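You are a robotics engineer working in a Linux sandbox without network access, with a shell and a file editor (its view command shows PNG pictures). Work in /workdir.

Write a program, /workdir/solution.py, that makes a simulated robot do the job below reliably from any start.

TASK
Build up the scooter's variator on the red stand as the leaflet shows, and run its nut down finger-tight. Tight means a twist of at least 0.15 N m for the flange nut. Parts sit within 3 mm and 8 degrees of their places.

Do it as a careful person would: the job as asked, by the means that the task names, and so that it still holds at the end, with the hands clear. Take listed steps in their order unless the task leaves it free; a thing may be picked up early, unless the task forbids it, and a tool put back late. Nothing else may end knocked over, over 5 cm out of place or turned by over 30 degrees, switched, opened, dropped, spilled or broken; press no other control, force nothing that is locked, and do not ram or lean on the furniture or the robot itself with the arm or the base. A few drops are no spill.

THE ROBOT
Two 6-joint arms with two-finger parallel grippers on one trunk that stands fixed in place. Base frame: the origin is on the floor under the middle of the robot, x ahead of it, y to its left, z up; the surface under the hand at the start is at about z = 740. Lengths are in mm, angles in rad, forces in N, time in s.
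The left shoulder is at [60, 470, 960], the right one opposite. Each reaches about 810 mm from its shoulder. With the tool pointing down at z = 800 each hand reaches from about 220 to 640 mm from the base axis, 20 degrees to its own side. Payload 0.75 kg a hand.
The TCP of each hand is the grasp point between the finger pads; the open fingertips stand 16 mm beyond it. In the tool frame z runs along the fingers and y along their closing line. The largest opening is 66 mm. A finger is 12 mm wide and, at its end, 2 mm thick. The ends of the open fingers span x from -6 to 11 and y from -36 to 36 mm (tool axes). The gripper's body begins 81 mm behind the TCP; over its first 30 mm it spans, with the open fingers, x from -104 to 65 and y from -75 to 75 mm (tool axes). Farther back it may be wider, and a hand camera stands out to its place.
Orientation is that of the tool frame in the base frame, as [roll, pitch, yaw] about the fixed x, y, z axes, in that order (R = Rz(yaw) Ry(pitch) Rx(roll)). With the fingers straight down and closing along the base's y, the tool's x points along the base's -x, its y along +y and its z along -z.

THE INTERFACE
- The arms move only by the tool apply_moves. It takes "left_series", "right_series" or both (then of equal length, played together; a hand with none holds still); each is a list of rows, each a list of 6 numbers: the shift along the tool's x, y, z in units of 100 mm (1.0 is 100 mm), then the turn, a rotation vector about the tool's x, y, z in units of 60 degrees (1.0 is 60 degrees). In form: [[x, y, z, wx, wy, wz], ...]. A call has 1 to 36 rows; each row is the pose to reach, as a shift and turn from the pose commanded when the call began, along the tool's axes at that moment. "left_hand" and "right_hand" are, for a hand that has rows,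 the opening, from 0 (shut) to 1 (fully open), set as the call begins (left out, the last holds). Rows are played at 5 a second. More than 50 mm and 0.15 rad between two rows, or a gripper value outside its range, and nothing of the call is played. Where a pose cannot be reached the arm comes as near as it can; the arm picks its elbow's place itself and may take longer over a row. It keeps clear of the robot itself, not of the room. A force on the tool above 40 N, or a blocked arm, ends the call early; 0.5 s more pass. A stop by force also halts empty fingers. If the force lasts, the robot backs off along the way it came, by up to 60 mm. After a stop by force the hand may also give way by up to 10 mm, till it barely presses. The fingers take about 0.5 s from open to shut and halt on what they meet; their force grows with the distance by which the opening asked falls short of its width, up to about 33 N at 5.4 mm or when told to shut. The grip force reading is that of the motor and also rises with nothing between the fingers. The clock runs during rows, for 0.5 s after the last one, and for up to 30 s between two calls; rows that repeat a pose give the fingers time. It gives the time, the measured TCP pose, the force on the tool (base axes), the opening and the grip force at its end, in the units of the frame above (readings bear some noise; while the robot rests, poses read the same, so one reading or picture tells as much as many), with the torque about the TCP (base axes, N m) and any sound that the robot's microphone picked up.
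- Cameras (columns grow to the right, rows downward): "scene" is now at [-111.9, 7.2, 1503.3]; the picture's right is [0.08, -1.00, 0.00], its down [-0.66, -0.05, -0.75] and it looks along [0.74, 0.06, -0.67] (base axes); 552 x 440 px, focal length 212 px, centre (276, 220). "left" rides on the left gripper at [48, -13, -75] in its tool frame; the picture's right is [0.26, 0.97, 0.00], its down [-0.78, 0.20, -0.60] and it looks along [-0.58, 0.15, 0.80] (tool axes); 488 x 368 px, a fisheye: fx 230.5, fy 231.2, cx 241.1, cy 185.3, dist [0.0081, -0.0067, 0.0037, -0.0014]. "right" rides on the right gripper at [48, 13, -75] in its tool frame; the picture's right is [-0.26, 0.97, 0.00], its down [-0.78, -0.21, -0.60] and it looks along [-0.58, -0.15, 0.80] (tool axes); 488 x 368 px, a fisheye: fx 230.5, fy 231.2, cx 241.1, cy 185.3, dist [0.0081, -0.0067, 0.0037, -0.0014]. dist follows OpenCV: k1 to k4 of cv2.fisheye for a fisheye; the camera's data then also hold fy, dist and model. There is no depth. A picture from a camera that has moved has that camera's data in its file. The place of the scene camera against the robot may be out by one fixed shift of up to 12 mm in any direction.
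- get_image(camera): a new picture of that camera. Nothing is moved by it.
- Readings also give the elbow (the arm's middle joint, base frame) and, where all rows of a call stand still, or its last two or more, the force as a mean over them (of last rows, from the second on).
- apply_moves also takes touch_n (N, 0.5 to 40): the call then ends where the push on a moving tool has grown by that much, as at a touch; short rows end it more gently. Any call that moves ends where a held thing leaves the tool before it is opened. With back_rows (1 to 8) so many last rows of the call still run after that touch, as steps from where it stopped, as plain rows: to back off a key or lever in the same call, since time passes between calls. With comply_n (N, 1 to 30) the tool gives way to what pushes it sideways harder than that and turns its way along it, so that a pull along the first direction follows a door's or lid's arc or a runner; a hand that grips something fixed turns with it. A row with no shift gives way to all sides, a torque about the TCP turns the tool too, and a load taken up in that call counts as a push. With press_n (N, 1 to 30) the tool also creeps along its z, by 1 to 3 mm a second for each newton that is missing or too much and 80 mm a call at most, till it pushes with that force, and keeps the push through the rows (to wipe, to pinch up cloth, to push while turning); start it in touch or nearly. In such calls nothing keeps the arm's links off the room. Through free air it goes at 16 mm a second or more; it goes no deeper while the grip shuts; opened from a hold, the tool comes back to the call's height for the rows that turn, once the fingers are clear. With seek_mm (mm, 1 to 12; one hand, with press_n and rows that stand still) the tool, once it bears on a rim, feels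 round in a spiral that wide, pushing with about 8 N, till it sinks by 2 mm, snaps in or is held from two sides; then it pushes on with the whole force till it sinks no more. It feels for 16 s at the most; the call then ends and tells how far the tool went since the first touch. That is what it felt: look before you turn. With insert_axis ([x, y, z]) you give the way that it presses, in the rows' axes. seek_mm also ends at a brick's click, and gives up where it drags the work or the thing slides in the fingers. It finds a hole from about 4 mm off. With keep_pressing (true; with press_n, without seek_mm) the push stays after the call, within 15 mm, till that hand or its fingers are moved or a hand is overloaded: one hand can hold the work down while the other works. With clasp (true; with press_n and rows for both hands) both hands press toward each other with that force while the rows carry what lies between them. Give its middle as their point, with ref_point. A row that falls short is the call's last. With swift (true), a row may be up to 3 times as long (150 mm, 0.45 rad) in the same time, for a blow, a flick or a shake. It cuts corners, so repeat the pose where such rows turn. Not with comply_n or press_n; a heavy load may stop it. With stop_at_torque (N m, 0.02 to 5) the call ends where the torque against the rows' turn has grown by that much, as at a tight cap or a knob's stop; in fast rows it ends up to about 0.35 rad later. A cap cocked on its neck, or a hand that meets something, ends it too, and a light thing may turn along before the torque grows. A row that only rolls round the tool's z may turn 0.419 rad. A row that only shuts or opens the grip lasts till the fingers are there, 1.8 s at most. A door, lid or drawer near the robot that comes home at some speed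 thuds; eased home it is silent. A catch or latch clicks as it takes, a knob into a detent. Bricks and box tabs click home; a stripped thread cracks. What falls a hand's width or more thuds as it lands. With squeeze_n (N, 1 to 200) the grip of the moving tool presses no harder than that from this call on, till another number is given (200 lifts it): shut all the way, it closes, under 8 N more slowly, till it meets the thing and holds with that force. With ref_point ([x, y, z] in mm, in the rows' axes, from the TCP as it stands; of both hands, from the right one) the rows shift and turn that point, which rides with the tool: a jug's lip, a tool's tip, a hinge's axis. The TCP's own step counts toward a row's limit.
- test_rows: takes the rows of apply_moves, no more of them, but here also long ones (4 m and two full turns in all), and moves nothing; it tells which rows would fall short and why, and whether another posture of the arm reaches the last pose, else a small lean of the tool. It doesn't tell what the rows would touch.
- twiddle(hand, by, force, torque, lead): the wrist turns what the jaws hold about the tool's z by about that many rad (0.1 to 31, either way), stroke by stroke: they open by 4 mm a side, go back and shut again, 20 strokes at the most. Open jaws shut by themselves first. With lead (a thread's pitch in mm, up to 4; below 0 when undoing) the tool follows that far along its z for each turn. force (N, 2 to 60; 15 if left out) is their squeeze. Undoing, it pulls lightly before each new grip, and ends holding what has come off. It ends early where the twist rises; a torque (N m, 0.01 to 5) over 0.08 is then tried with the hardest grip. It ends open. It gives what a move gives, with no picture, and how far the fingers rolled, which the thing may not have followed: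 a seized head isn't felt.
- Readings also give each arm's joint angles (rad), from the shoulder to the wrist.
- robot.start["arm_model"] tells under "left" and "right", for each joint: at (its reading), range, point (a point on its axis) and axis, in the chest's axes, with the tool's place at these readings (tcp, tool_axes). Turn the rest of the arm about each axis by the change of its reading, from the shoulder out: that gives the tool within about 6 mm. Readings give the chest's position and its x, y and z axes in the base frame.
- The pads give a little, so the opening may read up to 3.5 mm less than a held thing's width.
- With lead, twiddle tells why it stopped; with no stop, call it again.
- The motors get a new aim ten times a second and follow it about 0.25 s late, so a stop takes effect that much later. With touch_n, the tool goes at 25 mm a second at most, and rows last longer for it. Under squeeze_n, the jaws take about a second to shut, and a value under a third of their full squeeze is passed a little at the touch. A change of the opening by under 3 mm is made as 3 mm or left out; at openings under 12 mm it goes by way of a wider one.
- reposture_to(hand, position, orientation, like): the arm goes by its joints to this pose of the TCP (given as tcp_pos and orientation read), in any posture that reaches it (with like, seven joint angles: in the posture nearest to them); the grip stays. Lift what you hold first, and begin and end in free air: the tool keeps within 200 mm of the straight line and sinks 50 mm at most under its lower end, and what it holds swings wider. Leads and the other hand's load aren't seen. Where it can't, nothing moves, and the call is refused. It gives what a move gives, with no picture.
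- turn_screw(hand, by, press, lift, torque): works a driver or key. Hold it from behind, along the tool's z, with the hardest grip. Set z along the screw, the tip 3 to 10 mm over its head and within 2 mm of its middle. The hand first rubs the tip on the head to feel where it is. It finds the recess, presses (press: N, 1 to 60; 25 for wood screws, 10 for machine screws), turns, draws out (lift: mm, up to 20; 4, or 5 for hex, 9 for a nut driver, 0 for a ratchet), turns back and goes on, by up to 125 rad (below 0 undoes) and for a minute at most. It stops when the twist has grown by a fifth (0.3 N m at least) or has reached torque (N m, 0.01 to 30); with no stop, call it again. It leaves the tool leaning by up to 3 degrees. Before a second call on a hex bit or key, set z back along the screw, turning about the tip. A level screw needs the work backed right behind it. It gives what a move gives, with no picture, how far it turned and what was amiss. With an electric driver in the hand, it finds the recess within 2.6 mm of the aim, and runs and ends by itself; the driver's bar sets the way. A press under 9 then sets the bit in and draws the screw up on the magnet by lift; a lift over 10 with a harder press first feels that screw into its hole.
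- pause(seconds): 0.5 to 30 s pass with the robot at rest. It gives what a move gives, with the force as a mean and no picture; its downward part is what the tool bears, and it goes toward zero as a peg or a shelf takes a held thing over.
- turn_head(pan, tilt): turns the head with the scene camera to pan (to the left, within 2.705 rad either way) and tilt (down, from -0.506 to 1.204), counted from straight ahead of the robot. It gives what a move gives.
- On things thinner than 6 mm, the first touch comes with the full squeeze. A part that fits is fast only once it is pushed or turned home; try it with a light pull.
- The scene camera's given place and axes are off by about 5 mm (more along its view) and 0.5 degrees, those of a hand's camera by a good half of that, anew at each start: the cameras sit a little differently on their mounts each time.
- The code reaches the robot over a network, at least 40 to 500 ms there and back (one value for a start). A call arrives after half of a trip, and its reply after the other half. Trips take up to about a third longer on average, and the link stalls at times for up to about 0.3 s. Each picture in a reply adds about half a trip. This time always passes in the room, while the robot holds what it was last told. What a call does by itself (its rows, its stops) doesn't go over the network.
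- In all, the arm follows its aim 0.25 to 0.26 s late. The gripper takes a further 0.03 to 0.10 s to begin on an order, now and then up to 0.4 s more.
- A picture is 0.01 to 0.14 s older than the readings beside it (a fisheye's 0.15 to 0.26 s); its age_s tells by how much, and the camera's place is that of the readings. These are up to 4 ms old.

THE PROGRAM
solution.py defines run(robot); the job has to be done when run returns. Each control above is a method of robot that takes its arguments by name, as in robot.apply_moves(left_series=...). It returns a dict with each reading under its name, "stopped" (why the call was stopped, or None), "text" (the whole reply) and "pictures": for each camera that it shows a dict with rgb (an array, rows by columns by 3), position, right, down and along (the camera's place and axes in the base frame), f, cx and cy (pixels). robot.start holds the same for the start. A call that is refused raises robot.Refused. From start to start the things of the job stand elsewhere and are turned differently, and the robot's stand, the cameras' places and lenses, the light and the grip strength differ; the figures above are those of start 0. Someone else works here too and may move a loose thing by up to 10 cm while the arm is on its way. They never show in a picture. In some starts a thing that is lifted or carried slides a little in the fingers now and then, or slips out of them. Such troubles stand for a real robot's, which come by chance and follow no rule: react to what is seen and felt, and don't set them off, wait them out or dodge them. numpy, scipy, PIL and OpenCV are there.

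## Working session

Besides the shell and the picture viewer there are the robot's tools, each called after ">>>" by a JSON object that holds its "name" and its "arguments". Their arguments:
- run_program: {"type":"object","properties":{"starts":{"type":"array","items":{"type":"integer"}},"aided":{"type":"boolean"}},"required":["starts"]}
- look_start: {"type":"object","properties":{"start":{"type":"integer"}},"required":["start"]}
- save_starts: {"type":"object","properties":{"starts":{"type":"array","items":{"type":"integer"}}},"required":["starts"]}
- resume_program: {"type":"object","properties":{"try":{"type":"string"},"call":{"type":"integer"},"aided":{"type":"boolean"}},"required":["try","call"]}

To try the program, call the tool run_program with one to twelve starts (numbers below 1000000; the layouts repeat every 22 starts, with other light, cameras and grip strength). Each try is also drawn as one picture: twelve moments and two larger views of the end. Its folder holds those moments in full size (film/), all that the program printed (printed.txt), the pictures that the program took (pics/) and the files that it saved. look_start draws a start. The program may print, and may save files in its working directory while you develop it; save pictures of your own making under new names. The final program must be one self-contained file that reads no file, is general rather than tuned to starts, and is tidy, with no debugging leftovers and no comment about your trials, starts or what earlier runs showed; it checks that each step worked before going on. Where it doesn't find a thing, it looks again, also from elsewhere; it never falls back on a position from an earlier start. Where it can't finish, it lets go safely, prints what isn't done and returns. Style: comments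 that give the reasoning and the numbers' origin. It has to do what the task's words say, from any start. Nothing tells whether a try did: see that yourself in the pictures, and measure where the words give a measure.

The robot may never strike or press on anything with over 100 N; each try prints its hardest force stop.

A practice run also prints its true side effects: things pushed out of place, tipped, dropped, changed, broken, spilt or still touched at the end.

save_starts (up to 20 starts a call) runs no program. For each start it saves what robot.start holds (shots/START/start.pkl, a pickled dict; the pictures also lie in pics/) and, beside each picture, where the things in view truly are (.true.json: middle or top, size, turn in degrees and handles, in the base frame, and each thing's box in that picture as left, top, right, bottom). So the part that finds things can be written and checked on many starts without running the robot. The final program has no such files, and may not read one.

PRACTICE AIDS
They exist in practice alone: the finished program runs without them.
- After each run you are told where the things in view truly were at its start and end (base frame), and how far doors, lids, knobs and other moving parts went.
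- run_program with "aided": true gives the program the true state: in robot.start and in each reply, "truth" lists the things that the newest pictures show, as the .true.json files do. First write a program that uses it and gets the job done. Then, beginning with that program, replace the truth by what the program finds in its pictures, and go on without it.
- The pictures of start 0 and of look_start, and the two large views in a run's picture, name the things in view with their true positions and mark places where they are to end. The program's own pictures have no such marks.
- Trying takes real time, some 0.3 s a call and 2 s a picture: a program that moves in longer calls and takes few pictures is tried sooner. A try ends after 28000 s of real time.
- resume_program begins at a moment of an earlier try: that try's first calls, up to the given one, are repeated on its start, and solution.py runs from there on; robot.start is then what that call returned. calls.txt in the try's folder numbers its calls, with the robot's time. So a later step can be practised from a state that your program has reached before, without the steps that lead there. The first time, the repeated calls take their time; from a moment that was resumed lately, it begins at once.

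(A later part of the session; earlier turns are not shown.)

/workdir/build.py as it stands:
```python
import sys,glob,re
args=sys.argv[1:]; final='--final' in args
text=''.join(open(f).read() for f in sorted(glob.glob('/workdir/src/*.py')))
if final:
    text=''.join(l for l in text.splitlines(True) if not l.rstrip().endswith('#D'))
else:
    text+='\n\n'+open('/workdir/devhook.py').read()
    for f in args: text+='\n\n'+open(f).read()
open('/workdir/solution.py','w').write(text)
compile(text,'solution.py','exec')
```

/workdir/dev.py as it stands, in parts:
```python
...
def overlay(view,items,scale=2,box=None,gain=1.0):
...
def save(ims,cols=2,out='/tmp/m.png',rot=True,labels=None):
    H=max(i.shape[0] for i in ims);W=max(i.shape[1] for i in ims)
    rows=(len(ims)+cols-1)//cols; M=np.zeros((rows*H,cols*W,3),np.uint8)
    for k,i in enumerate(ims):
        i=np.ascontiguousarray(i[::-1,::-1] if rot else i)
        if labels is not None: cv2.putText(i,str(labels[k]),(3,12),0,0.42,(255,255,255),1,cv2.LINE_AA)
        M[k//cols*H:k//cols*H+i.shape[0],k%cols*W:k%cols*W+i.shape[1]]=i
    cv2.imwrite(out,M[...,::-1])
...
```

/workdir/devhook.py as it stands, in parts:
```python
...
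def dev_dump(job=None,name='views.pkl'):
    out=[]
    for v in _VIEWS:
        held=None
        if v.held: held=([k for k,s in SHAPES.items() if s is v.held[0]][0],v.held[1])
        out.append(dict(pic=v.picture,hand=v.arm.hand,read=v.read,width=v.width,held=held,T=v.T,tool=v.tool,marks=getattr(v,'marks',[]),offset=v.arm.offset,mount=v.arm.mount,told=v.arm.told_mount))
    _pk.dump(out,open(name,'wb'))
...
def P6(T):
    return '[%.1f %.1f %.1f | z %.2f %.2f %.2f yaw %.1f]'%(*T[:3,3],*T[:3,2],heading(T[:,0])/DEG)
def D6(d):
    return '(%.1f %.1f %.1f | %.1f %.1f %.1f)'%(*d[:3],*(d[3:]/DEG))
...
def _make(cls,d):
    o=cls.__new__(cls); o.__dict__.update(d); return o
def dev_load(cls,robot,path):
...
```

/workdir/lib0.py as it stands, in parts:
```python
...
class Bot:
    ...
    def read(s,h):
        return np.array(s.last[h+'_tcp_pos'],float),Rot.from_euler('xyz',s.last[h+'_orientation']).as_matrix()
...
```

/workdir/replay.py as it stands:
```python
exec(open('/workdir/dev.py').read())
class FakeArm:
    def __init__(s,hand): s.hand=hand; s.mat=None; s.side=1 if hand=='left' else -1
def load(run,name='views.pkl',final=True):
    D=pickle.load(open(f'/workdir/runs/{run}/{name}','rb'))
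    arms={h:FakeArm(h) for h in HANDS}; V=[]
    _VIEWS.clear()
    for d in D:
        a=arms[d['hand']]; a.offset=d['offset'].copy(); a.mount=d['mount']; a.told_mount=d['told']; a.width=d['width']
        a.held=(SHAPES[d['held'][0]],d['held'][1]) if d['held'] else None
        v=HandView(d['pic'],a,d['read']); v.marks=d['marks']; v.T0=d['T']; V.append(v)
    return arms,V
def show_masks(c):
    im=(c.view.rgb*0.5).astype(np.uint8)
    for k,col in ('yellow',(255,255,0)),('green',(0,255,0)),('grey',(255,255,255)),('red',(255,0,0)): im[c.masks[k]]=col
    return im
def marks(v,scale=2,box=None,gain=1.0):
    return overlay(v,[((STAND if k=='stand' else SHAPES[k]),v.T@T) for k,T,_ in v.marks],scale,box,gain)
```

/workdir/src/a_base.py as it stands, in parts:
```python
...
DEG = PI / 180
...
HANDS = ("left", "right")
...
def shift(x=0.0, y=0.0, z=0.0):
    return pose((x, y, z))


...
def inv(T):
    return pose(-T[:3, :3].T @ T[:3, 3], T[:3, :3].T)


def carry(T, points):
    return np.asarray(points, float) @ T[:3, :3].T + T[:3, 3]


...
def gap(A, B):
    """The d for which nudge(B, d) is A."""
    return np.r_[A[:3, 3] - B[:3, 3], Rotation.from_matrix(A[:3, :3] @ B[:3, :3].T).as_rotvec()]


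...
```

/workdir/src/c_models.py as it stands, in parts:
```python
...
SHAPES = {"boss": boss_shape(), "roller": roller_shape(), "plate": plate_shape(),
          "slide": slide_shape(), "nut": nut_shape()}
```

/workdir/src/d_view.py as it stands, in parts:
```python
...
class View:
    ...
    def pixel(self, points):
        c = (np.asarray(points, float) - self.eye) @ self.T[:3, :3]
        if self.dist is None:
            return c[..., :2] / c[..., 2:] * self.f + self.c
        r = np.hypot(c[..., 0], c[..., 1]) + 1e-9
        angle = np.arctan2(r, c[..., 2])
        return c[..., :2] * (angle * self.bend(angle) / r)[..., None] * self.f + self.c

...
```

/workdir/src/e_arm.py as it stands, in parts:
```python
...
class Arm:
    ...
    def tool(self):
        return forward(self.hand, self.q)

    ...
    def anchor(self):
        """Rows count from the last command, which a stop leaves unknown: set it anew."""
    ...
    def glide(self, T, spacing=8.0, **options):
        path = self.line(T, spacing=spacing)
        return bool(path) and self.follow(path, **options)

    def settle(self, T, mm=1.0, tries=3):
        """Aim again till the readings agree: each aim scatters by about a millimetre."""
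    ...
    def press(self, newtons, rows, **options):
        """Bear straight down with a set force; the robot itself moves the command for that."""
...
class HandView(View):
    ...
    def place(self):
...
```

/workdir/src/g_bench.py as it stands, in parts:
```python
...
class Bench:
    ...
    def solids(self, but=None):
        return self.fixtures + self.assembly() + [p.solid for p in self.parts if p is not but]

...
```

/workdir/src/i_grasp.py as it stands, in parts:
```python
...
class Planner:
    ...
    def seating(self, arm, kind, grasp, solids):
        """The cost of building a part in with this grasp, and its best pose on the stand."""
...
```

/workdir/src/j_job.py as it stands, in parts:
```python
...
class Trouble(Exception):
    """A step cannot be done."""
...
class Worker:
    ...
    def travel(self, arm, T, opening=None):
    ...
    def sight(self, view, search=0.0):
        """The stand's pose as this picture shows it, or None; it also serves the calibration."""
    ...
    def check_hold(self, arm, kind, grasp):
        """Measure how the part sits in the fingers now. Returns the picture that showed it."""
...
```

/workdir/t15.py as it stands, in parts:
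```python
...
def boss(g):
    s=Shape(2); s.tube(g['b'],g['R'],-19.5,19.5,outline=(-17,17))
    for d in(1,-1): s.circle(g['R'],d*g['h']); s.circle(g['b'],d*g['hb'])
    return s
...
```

>>> {"name": "run_program", "arguments": {"starts": [22,45]}}

```text
start 22: the program ran to its end; ended at 149 s after 68 calls; force stops 0; side effects: var boss is still touched; picture: runs/012_start22/film.png
truly, at the start (base frame, mm): variator pulley middle [459.0, 47.0, 781.0], turned 33.0 degrees; steel boss middle [611.0, 372.0, 768.0], turned 84.0 degrees; ramp plate middle [465.0, -132.0, 761.0], turned 72.0 degrees; roller weight middle [667.0, 304.0, 750.0], turned -38.0 degrees; roller weight middle [647.0, -162.0, 759.0], turned -118.0 degrees; roller weight middle [572.0, 357.0, 759.0], turned 140.0 degrees; roller weight middle [485.0, -241.0, 759.0], turned 159.0 degrees; roller weight middle [547.0, 168.0, 759.0], turned -88.0 degrees; roller weight middle [563.0, -128.0, 759.0], turned 19.0 degrees; slide piece middle [439.0, 194.0, 758.0], turned 127.0 degrees; slide piece middle [546.0, 206.0, 758.0], turned -161.0 degrees; slide piece middle [481.0, 294.0, 758.0], turned 1.0 degrees; flange nut middle [412.0, -284.0, 746.0], turned 170.0 degrees; parts board middle [540.0, -185.0, 748.0], turned -90.0 degrees; parts board middle [540.0, 265.0, 748.0], turned -90.0 degrees; leaflet middle [778.0, 73.0, 873.0], turned -90.0 degrees
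truly, at the end (base frame, mm): variator pulley middle [347.0, -4.0, 781.0], turned 43.0 degrees; steel boss middle [608.0, 372.0, 794.0], turned 85.0 degrees; ramp plate middle [465.0, -132.0, 761.0], turned 72.0 degrees; roller weight middle [667.0, 304.0, 750.0], turned -38.0 degrees; roller weight middle [572.0, 357.0, 759.0], turned 140.0 degrees; slide piece middle [439.0, 194.0, 758.0], turned 127.0 degrees; slide piece middle [481.0, 294.0, 758.0], turned 1.0 degrees; flange nut middle [412.0, -284.0, 746.0], turned 170.0 degrees; parts board middle [540.0, 265.0, 748.0], turned -90.0 degrees; duster middle [509.0, 507.0, 759.0], its own corners [[434.0, 565.0, 769.0], [487.0, 512.0, 741.0], [467.0, 449.0, 741.0], [581.0, 580.0, 741.0]], 28% lying open; parts board middle [540.0, -185.0, 748.0], turned -90.0 degrees; leaflet middle [778.0, 73.0, 873.0], turned -90.0 degrees
 0.59 [0.55, 0.63]
   boss [618.0 377.1 760.0 | z 0.02 0.00 1.00 yaw -0.0] 0.86 0.51 [0.34, 0.55]
[('plate', [463.0, -128.0, 769.0]), ('boss', [607.0, 376.0, 768.0]), ('yellow', [571.0, 362.0, 757.0]), ('yellow', [647.0, 312.0, 757.0]), ('green', [481.0, 297.0, 757.0]), ('green', [548.0, 207.0, 757.0]), ('yellow', [546.0, 176.0, 757.0]), ('yellow', [665.0, 308.0, 748.0]), ('green', [440.0, 200.0, 757.0]), ('yellow', [565.0, -120.0, 757.0]), ('yellow', [650.0, -155.0, 757.0]), ('yellow', [412.0, -272.0, 748.0]), ('yellow', [488.0, -239.0, 757.0]), ('yellow', [660.0, -172.0, 748.0])]
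stand [459.1 50.8 740.0 | z 0.00 0.00 1.00 yaw 33.0]
CHECKPOINT survey call 35
goal [350.   0.] 24.0 [('plate', 38), ('boss', 50), ('yellow', 50), ('yellow', 50), ('green', 50), ('green', 50), ('yellow', 50), ('yellow', 50), ('green', 50), ('yellow', 50), ('yellow', 50), ('yellow', 50), ('yellow', 50), ('yellow', 50)]
drag left [350.   0.] lean 5
  stand in 14 left 0.92 701 (-0.1 0.4 0.7 | 0.2 0.2 -0.0)
  drag rest [-109.   -51.2    0. ] [-17.2, 16.0, 3.1] (0.0 0.0 0.0 | 0.0 0.0 0.0)
  drag rest [ 4.2 -0.7  0. ] [11.0, -1.8, -3.7] (-113.2 -50.5 -2.8 | 0.8 -0.8 1.5)
  stand in 15 left 0.67 711 (1.5 -0.8 0.8 | 0.5 -0.2 8.6)
calibrated [-0.4 -0.   0.2  2.1  0.3  2.1 -0.2  0.1 -0.3  1.3 -0.8  1.6] rms 0.83 12
  stand in 16 left 0.89 722 (-0.5 -0.4 0.4 | -0.2 0.1 2.0)
calibrated [-0.5 -0.1  0.3  2.1  0.3  2.1 -0.1  0.1 -0.4  1.3 -0.8  1.6] rms 1.27 13
  stand in 17 right 0.84 725 (-1.0 -0.7 -0.9 | 0.4 0.0 0.4)
calibrated [-0.5 -0.   0.2  2.2  0.3  2.  -0.2  0.  -0.3  1.2 -0.7  1.6] rms 1.34 14
  stand in 18 right 0.85 775 (0.0 -1.0 -0.4 | -0.3 -0.2 0.2)
calibrated [-0.5  0.   0.2  2.2  0.3  2.  -0.2  0.1 -0.5  1.3 -0.7  1.6] rms 1.34 15
stand [346.9 -2.0 740.0 | z 0.00 0.00 1.00 yaw 43.3]
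CHECKPOINT dragged call 53
  examine 19 [('boss', '0.63', '[623.2 375.9 763.8 | z -0.57 -0.07 0.82 yaw 11.5]'), ('boss', '0.57', '[612.0 375.0 760.6 | z 0.06 -0.01 1.00 yaw -2.5]'), ('boss', '0.42', '[622.6 366.1 764.9 | z -0.50 0.45 0.74 yaw -39.4]')]
  examine 20 [('boss', '0.57', '[610.8 376.9 760.5 | z 0.03 0.05 1.00 yaw -2.9]'), ('boss', '0.50', '[615.6 385.5 761.2 | z -0.21 -0.40 0.89 yaw 83.6]'), ('boss', '0.41', '[623.8 382.8 765.1 | z -0.65 -0.28 0.70 yaw 22.0]')]
plan boss cost 10 ('left', 22, 'lean 4', 34, True)
  pre-grasp 21 0.53 (-2.5 -1.1 0.4 | 0.6 -1.8 0.8)
  at grasp (-0.8 -0.2 0.5 | 0.0 -0.3 0.1)
  hold 22 w 20.8 0.81 0.81 92 (1.7 0.2 -5.1 | -1.0 -2.1 -0.0)
CHECKPOINT boss call 68

start 45: the program ran to its end; ended at 206 s after 103 calls; force stops 0; side effects: var boss is still touched; picture: runs/012_start45/film.png
truly, at the start (base frame, mm): variator pulley middle [532.0, 47.0, 781.0], turned -90.0 degrees; steel boss middle [578.0, 135.0, 751.0], turned 4.0 degrees; ramp plate middle [495.0, -105.0, 763.0], turned 79.0 degrees; roller weight middle [509.0, 236.0, 759.0], turned -96.0 degrees; roller weight middle [503.0, -209.0, 759.0], turned 24.0 degrees; roller weight middle [568.0, 310.0, 759.0], turned -170.0 degrees; roller weight middle [417.0, 356.0, 747.0], turned -37.0 degrees; slide piece middle [521.0, 324.0, 758.0], turned 120.0 degrees; slide piece middle [567.0, 227.0, 758.0], turned -44.0 degrees; flange nut middle [589.0, -271.0, 755.0], turned 166.0 degrees; parts board middle [540.0, 265.0, 748.0], turned -90.0 degrees
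truly, at the end (base frame, mm): variator pulley middle [516.0, 51.0, 781.0], turned -90.0 degrees; steel boss middle [331.0, 272.0, 791.0], turned -53.0 degrees; ramp plate middle [495.0, -105.0, 763.0], turned 79.0 degrees; roller weight middle [508.0, 238.0, 759.0], turned -96.0 degrees; roller weight middle [503.0, -209.0, 759.0], turned 24.0 degrees; roller weight middle [417.0, 356.0, 747.0], turned -37.0 degrees; slide piece middle [520.0, 326.0, 758.0], turned 120.0 degrees; slide piece middle [567.0, 229.0, 758.0], turned -44.0 degrees; flange nut middle [589.0, -271.0, 755.0], turned 166.0 degrees; parts board middle [539.0, 267.0, 748.0], turned -90.0 degrees; duster middle [509.0, 507.0, 759.0], its own corners [[434.0, 565.0, 769.0], [487.0, 512.0, 741.0], [467.0, 449.0, 741.0], [581.0, 580.0, 741.0]], 28% lying open; parts board middle [525.0, -170.0, 748.0], turned -95.0 degrees
left', 22, 'lean 43', 34, False)
  pre-grasp 15 0.24 (1.8 13.0 -0.5 | 0.1 -0.0 -1.1)
drag left [335.  18.] lean 25
  stand in 16 left 0.86 797 (-0.2 -0.1 0.3 | 0.1 0.1 0.1)
  drag rest [-196.9  -23.7    0. ] [-13.3, 11.9, 2.0] (0.0 0.0 0.0 | 0.0 0.0 0.0)
left arm stopped: stopped in row 9 (left hand): the held thing left the tool; the commanded pose is now the measured one
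  drag rest [-148.5  -20.6    0. ] [2.7, -2.2, 0.9] (-48.4 -3.1 -5.7 | 0.8 -0.2 0.5)
  drag rest [17.6  6.2  0. ] [5.1, -11.5, -5.1] (-214.5 -29.9 8.5 | -0.4 -0.6 -0.2)
  drag rest [-24.9  -5.9   0. ] [-5.0, 5.9, 2.3] (-172.0 -17.8 16.6 | -1.4 -0.8 0.2)
  stand in 17 left 0.03 765 (33.2 4.2 12.9 | -0.2 -10.5 3.9)
  stand in 18 left 0.05 698 (10.0 24.2 5.6 | 5.7 -7.1 7.6)
  stand in 19 right 0.03 761 (32.2 -5.7 17.1 | -1.4 -9.0 -4.5)
  stand in 20 right 0.01 745 (-22.2 10.3 22.8 | 4.1 3.7 -1.7)
stand [317.3 11.7 740.0 | z 0.00 0.00 1.00 yaw -90.6]
CHECKPOINT dragged call 61
  examine 21 [('boss', '0.42', '[563.4 130.2 758.7 | z -0.23 -0.86 0.45 yaw 67.5]'), ('boss', '0.34', '[563.9 134.0 760.2 | z 0.10 -0.99 -0.02 yaw -6.1]'), ('boss', '0.34', '[554.0 126.4 762.8 | z 0.84 0.18 0.51 yaw -163.6]')]
  examine 22 [('boss', '0.67', '[577.5 131.7 750.8 | z -0.03 -1.00 0.04 yaw 66.0]'), ('boss', '0.35', '[594.8 134.5 765.3 | z -0.46 -0.27 0.85 yaw 36.3]'), ('boss', '0.34', '[563.9 133.0 758.8 | z -0.19 -0.88 0.44 yaw 69.7]')]
plan boss cost 104 ('left', 22, 'lean 32', 34, False)
  pre-grasp 23 0.33 (0.9 -0.5 0.0 | 0.7 0.0 2.4)
  at grasp (-1.6 -0.1 0.9 | -0.3 -0.0 -0.0)
  hold 24 w 21.0 0.70 0.70 54 (-0.7 0.5 1.7 | 0.1 -1.4 -0.1)
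  hold 25 w 21.0 0.84 0.84 57 (0.6 -0.3 -0.7 | -0.1 -0.4 0.1)
   press 2 (1.0 -0.8 -0.5 | -0.1 -0.1 -0.1) [-5.0, 4.7, 7.1] {} 
  laid [334.3 269.4 759.0 | z -0.00 -0.00 -1.00 yaw -19.4] foot 739.6 lean 58
  examine 26 [('boss', '0.54', '[344.1 264.2 762.7 | z -0.45 0.17 0.88 yaw -20.4]'), ('boss', '0.53', '[334.9 268.4 757.1 | z 0.03 0.00 1.00 yaw 4.6]'), ('boss', '0.33', '[353.4 257.3 763.4 | z -0.80 0.47 0.37 yaw -30.0]')]
  examine 27 [('boss', '0.58', '[334.9 269.3 756.2 | z 0.03 -0.01 1.00 yaw 4.3]'), ('boss', '0.40', '[339.7 268.4 762.6 | z -0.43 0.09 0.90 yaw -14.4]'), ('boss', '0.32', '[352.7 261.2 763.3 | z -0.80 0.49 0.35 yaw -31.1]')]
plan boss cost 5 ('left', 22, 'lean 2', 34, True)
  pre-grasp 28 0.47 (0.4 -1.1 -1.3 | 0.2 0.1 -0.0)
  at grasp (0.9 0.4 1.1 | -0.1 0.2 -0.3)
  hold 29 w 20.8 0.73 0.73 90 (0.9 0.6 -1.6 | 1.4 -1.0 -0.3)
CHECKPOINT boss call 103
```

```bash
cd /workdir && cat >> replay.py <<'EOF'
def gallery(V,idx=None,r=55,scale=3,cols=6,out='/tmp/m.png',plain=False,gain=1.0,skip=('stand',)):
    ims=[];lab=[]
    for v in V:
        if idx is not None and v.index not in idx: continue
        m=[x for x in v.marks if x[0] not in skip]
        if not m: continue
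        c=v.pixel((v.T@m[0][1])[:3,3])
        if plain: ims.append(overlay(v,[],scale,(c,r),gain)); lab.append(v.index)
        ims.append(marks(v,scale,(c,r),gain)); lab.append('%d %s'%(v.index,m[0][2]))
    if out: save(ims,cols=cols,labels=lab,out=out)
    return ims,lab
EOF
cat > t24.py <<'EOF'
exec(open('/workdir/replay.py').read())
I=[];L=[]
for r in '012_start22','012_start45':
    arms,V=load(r); i,l=gallery(V,out=None,r=50); I+=i;L+=l
save(I,cols=5,labels=L)
EOF
python3 t24.py; grep -n "examine 14" runs/012_start45/printed.txt | cut -c1-300
```

```text
39:  examine 14 [('boss', '0.65', '[572.9 131.4 760.2 | z -0.01 -1.00 0.05 yaw 71.9]'), ('boss', '0.41', '[555.2 122.5 763.8 | z 0.84 0.17 0.51 yaw -165.9]'), ('boss', '0.25', '[569.6 129.2 757.3 | z -0.43 -0.84 0.32 yaw 55.1]')]
```

View /tmp/m.png

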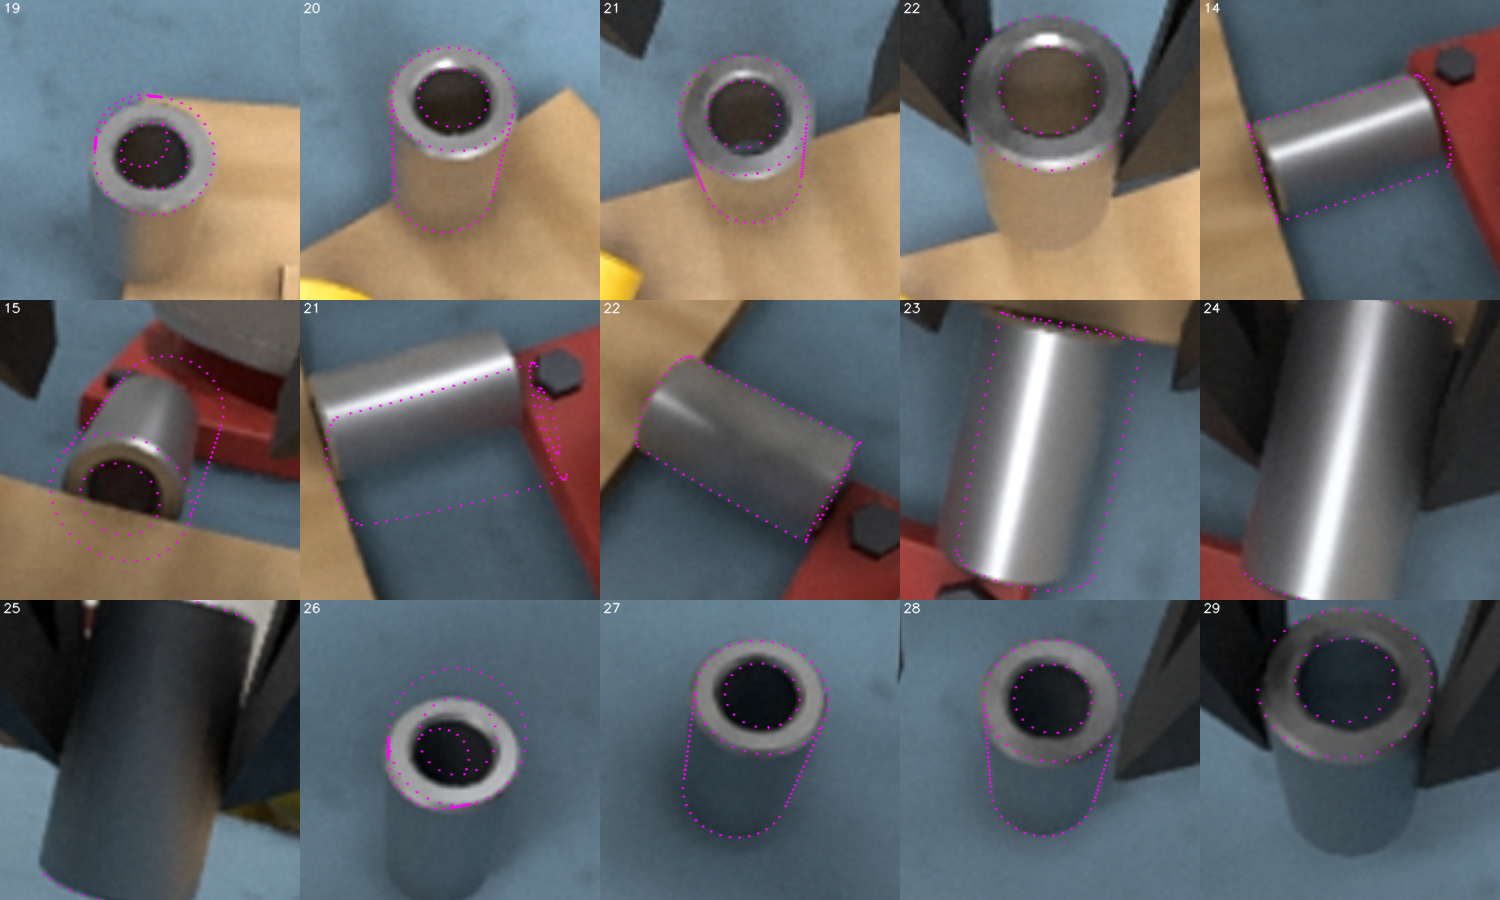

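```bash
cd /workdir && cat >> src/k_steps.py <<'EOF'

    # ------------------------------------------------------------ building in

    def aim(self, arm, kind, grasp, seat):
        """The tool's pose with the held part in its seat, from one picture of both."""
        view = self.check_hold(arm, kind, grasp)
        stand = self.sight(view, 1.5 * DEG)
        if stand is None:
            raise Trouble("the stand does not show")
        return stand @ seat @ grasp.T
EOF
cat > exp/e4.py <<'EOF'
def run(robot):
    import traceback
    w=dev_load(Fitter,robot,'/workdir/runs/012_start22/boss.ck')
    try:
        arm=w.arms[HANDS.index(w.extra['hand'])]; grasp=_make(Grasp,w.extra['grasp']); arm.held=SHAPES['boss'],inv(grasp.T)
        seat=w.planner.seating(arm,'boss',grasp,w.bench.solids())[1]
        print('seat',P6(seat),'grasp',P6(inv(grasp.T)))
        w.travel(arm,shift(z=80)@w.bench.stand@seat@grasp.T)
        for off,mode in ((0,0),'plain'),((0,0),'seek'),((1.5,0),'plain'),((0,2),'seek'),((-3,0),'seek'):
            T=w.aim(arm,'boss',grasp,seat)
            arm.settle(shift(*off,74)@T,0.5,5)
            print('==',off,mode,'before',D6(gap(arm.tool,T)))
            t0=arm.reply['t']
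            if mode=='plain': arm.press(3,10)
            else: arm.press(4,10,seek_mm=4)
            print('   after',D6(gap(arm.tool,T)),'%.1fs'%(arm.reply['t']-t0))
            arm.glide(shift(z=T[2,3]+80-arm.tool[2,3])@arm.tool,spacing=5,free=False); arm.anchor()
    except Exception: traceback.print_exc()
    dev_dump()
EOF
python3 build.py exp/e4.py; tail -3 runs/012_start22/calls.txt | cut -c1-200
```

```text
66 147.2 s apply_moves
67 149.1 s apply_moves
68 149.3 s get_image
```

>>> {"name": "resume_program", "arguments": {"try": "012_start22", "call": 68}}

```text
start 22: the program ran to its end; ended at 243 s after 45 calls; force stops 0; side effects: var boss is still touched; var boss does not stay where it was left; picture: runs/013_start22/film.png
truly, at the start (base frame, mm): variator pulley middle [459.0, 47.0, 781.0], turned 33.0 degrees; steel boss middle [611.0, 372.0, 768.0], turned 84.0 degrees; ramp plate middle [465.0, -132.0, 761.0], turned 72.0 degrees; roller weight middle [667.0, 304.0, 750.0], turned -38.0 degrees; roller weight middle [647.0, -162.0, 759.0], turned -118.0 degrees; roller weight middle [572.0, 357.0, 759.0], turned 140.0 degrees; roller weight middle [485.0, -241.0, 759.0], turned 159.0 degrees; roller weight middle [547.0, 168.0, 759.0], turned -88.0 degrees; roller weight middle [563.0, -128.0, 759.0], turned 19.0 degrees; slide piece middle [439.0, 194.0, 758.0], turned 127.0 degrees; slide piece middle [546.0, 206.0, 758.0], turned -161.0 degrees; slide piece middle [481.0, 294.0, 758.0], turned 1.0 degrees; flange nut middle [412.0, -284.0, 746.0], turned 170.0 degrees; parts board middle [540.0, -185.0, 748.0], turned -90.0 degrees; parts board middle [540.0, 265.0, 748.0], turned -90.0 degrees; leaflet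 middle [778.0, 73.0, 873.0], turned -90.0 degrees
truly, at the end (base frame, mm): variator pulley middle [347.0, -4.0, 781.0], turned 43.0 degrees; steel boss middle [350.0, -27.0, 885.0], turned 42.0 degrees; ramp plate middle [465.0, -132.0, 761.0], turned 72.0 degrees; roller weight middle [647.0, -162.0, 759.0], turned -118.0 degrees; roller weight middle [485.0, -241.0, 759.0], turned 159.0 degrees; roller weight middle [547.0, 168.0, 759.0], turned -88.0 degrees; flange nut middle [412.0, -284.0, 746.0], turned 170.0 degrees; parts board middle [540.0, -185.0, 748.0], turned -90.0 degrees; parts board middle [540.0, 265.0, 748.0], turned -90.0 degrees; leaflet middle [778.0, 73.0, 873.0], turned -90.0 degrees
1)
== (0, 0) seek before (-0.2 1.0 54.9 | 0.6 0.3 0.2)
left arm stopped: stopped in row 10 (left hand): it sank and bears again, or is held from two sides; the commanded pose is now the measured one
   press 4 (0.8 -2.0 -46.4 | 3.2 1.6 -0.8) [-0.5, 1.2, 1.4] {'seek_mm': 4} t: 182.0
left_tcp_pos: [351.7, -4.6, 798.8]
left_orientation: [3.108, -0.084, -2.86]
left_wrist_force: [-0.5, 1.2, 1.4]
left_mean force: [-2.67, 4.41, 2.08]
left_torque: [-0.33, -0.24, -0.01]
left_width: 20.7
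left_gripper_force: 33.6
left_joint angles: [0.995, 0.963, 0.0, 0.894, 0.073, 1.342, 1.255]
   after (0.6 -1.0 8.5 | 3.8 1.9 -0.6) 6.6s
left arm stopped: stopped in row 12 (left hand): the arm was blocked; the commanded pose is now the measured one
  hold 2 w 20.8 0.78 0.78 92 (0.0 -0.3 -0.2 | 2.2 -0.8 0.1)
  stand in 2 left 0.93 567 (-0.8 0.3 0.8 | -0.1 0.0 0.1)
== (1.5, 0) plain before (2.6 -0.4 74.5 | -0.0 -0.2 0.2)
   press 3 (-1.8 -0.5 -10.1 | 0.2 0.3 -0.1) [0.6, 1.3, 3.4] {} 
   after (0.7 -0.9 64.4 | 0.1 0.1 0.2) 2.7s
  hold 3 w 20.7 0.79 0.79 92 (-0.1 0.2 0.7 | -0.9 0.5 -0.0)
  stand in 3 left 0.89 635 (-1.0 0.7 -0.1 | -0.2 0.1 0.2)
== (0, 2) seek before (-1.0 3.5 71.4 | 0.5 0.3 -0.2)
left arm stopped: stopped in row 10 (left hand): it sank and bears again, or is held from two sides; the commanded pose is now the measured one
   press 4 (0.3 -4.0 -63.5 | -0.9 -0.4 -0.3) [0.4, 0.7, 1.4] {'seek_mm': 4} t: 215.1
left_tcp_pos: [350.9, -3.6, 798.3]
left_orientation: [-3.119, -0.075, -2.857]
left_wrist_force: [0.4, 0.7, 1.4]
left_mean force: [2.25, -2.9, 4.94]
left_torque: [-0.03, -0.15, 0.02]
left_width: 20.7
left_gripper_force: 32.6
left_joint angles: [0.991, 0.908, 0.0, 1.005, 0.084, 1.23, 1.25]
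le
   after (-0.7 -0.5 7.9 | -0.3 -0.2 -0.4) 9.2s
  hold 4 w 20.7 0.77 0.77 92 (-0.0 0.1 0.1 | -1.0 0.3 -0.0)
  stand in 4 left 0.87 692 (-0.9 0.5 -0.4 | -0.1 0.2 0.2)
== (-3, 0) seek before (-1.5 -2.1 75.4 | -0.4 -0.4 0.3)
left arm stopped: stopped in row 10 (left hand): it sank and bears again, or is held from two sides; the commanded pose is now the measured one
   press 4 (0.4 -13.9 -23.4 | -3.0 -1.8 -0.4) [-1.9, 3.1, 0.3] {'seek_mm': 4} t: 239.5
left_tcp_pos: [350.4, -19.0, 842.5]
left_orientation: [-3.042, -0.054, -2.857]
left_wrist_force: [-1.9, 3.1, 0.3]
left_mean force: [-0.15, -0.04, 5.36]
left_torque: [-0.1, -0.16, 0.02]
left_width: 20.8
left_gripper_force: 33.4
left_joint angles: [1.007, 0.836, 0.0, 0.993, 0.086, 1.234, 1.26
   after (-1.1 -16.0 52.0 | -3.3 -2.2 -0.2) 11.7s
```

```bash
cd /workdir && head -16 runs/013_start22/printed.txt | cut -c1-220; cat runs/013_start22/calls.txt | sed -n 68,90p; cat > t24.py <<'EOF'
exec(open('/workdir/replay.py').read())
arms,V=load('013_start22')
for v in V: v.held=None; v.place()
save([marks(v,2,(v.pixel(carry(v.tool,[5,0,35])),130)) for v in V[:3]],cols=3,labels=range(3))
EOF
python3 t24.py
```

```text
seat [0.0 0.0 31.5 | z 0.00 0.00 1.00 yaw -90.0] grasp [5.5 0.2 17.4 | z 0.04 -0.02 -1.00 yaw -120.0]
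  hold 0 w 20.8 0.80 0.80 92 (0.1 0.0 -0.4 | -0.1 -0.1 0.0)
  stand in 0 left 0.93 607 (-0.9 0.2 0.5 | -0.2 0.1 0.1)
== (0, 0) plain before (-0.1 -0.1 73.3 | 0.1 0.1 -0.1)
   press 3 (0.6 -0.3 -12.2 | -0.6 -0.7 -0.0) [3.3, -3.4, 4.7] {} 
   after (0.5 -0.4 61.1 | -0.5 -0.6 -0.1) 2.7s
  hold 1 w 20.8 0.79 0.79 92 (-0.1 0.0 0.4 | 0.0 0.1 0.0)
  stand in 1 left 0.95 588 (-1.0 0.0 0.3 | -0.1 0.0 0.1)
== (0, 0) seek before (-0.2 1.0 54.9 | 0.6 0.3 0.2)
left arm stopped: stopped in row 10 (left hand): it sank and bears again, or is held from two sides; the commanded pose is now the measured one
   press 4 (0.8 -2.0 -46.4 | 3.2 1.6 -0.8) [-0.5, 1.2, 1.4] {'seek_mm': 4} t: 182.0
left_tcp_pos: [351.7, -4.6, 798.8]
left_orientation: [3.108, -0.084, -2.86]
left_wrist_force: [-0.5, 1.2, 1.4]
left_mean force: [-2.67, 4.41, 2.08]
left_torque: [-0.33, -0.24, -0.01]
68 149.3 s get_image
69 153.7 s apply_moves
70 158.6 s apply_moves
71 158.8 s get_image
72 160.2 s apply_moves
73 161.3 s apply_moves
74 162.4 s apply_moves
75 165.1 s apply_moves
76 166.8 s apply_moves
77 167.7 s reposture_to
78 167.9 s get_image
79 169.4 s apply_moves
80 170.9 s apply_moves
81 172.4 s apply_moves
82 173.9 s apply_moves
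83 175.4 s apply_moves
84 182.0 s apply_moves
85 185.1 s apply_moves
86 186.0 s reposture_to
87 186.2 s get_image
88 188.3 s apply_moves
89 189.8 s apply_moves
90 191.1 s apply_moves
```

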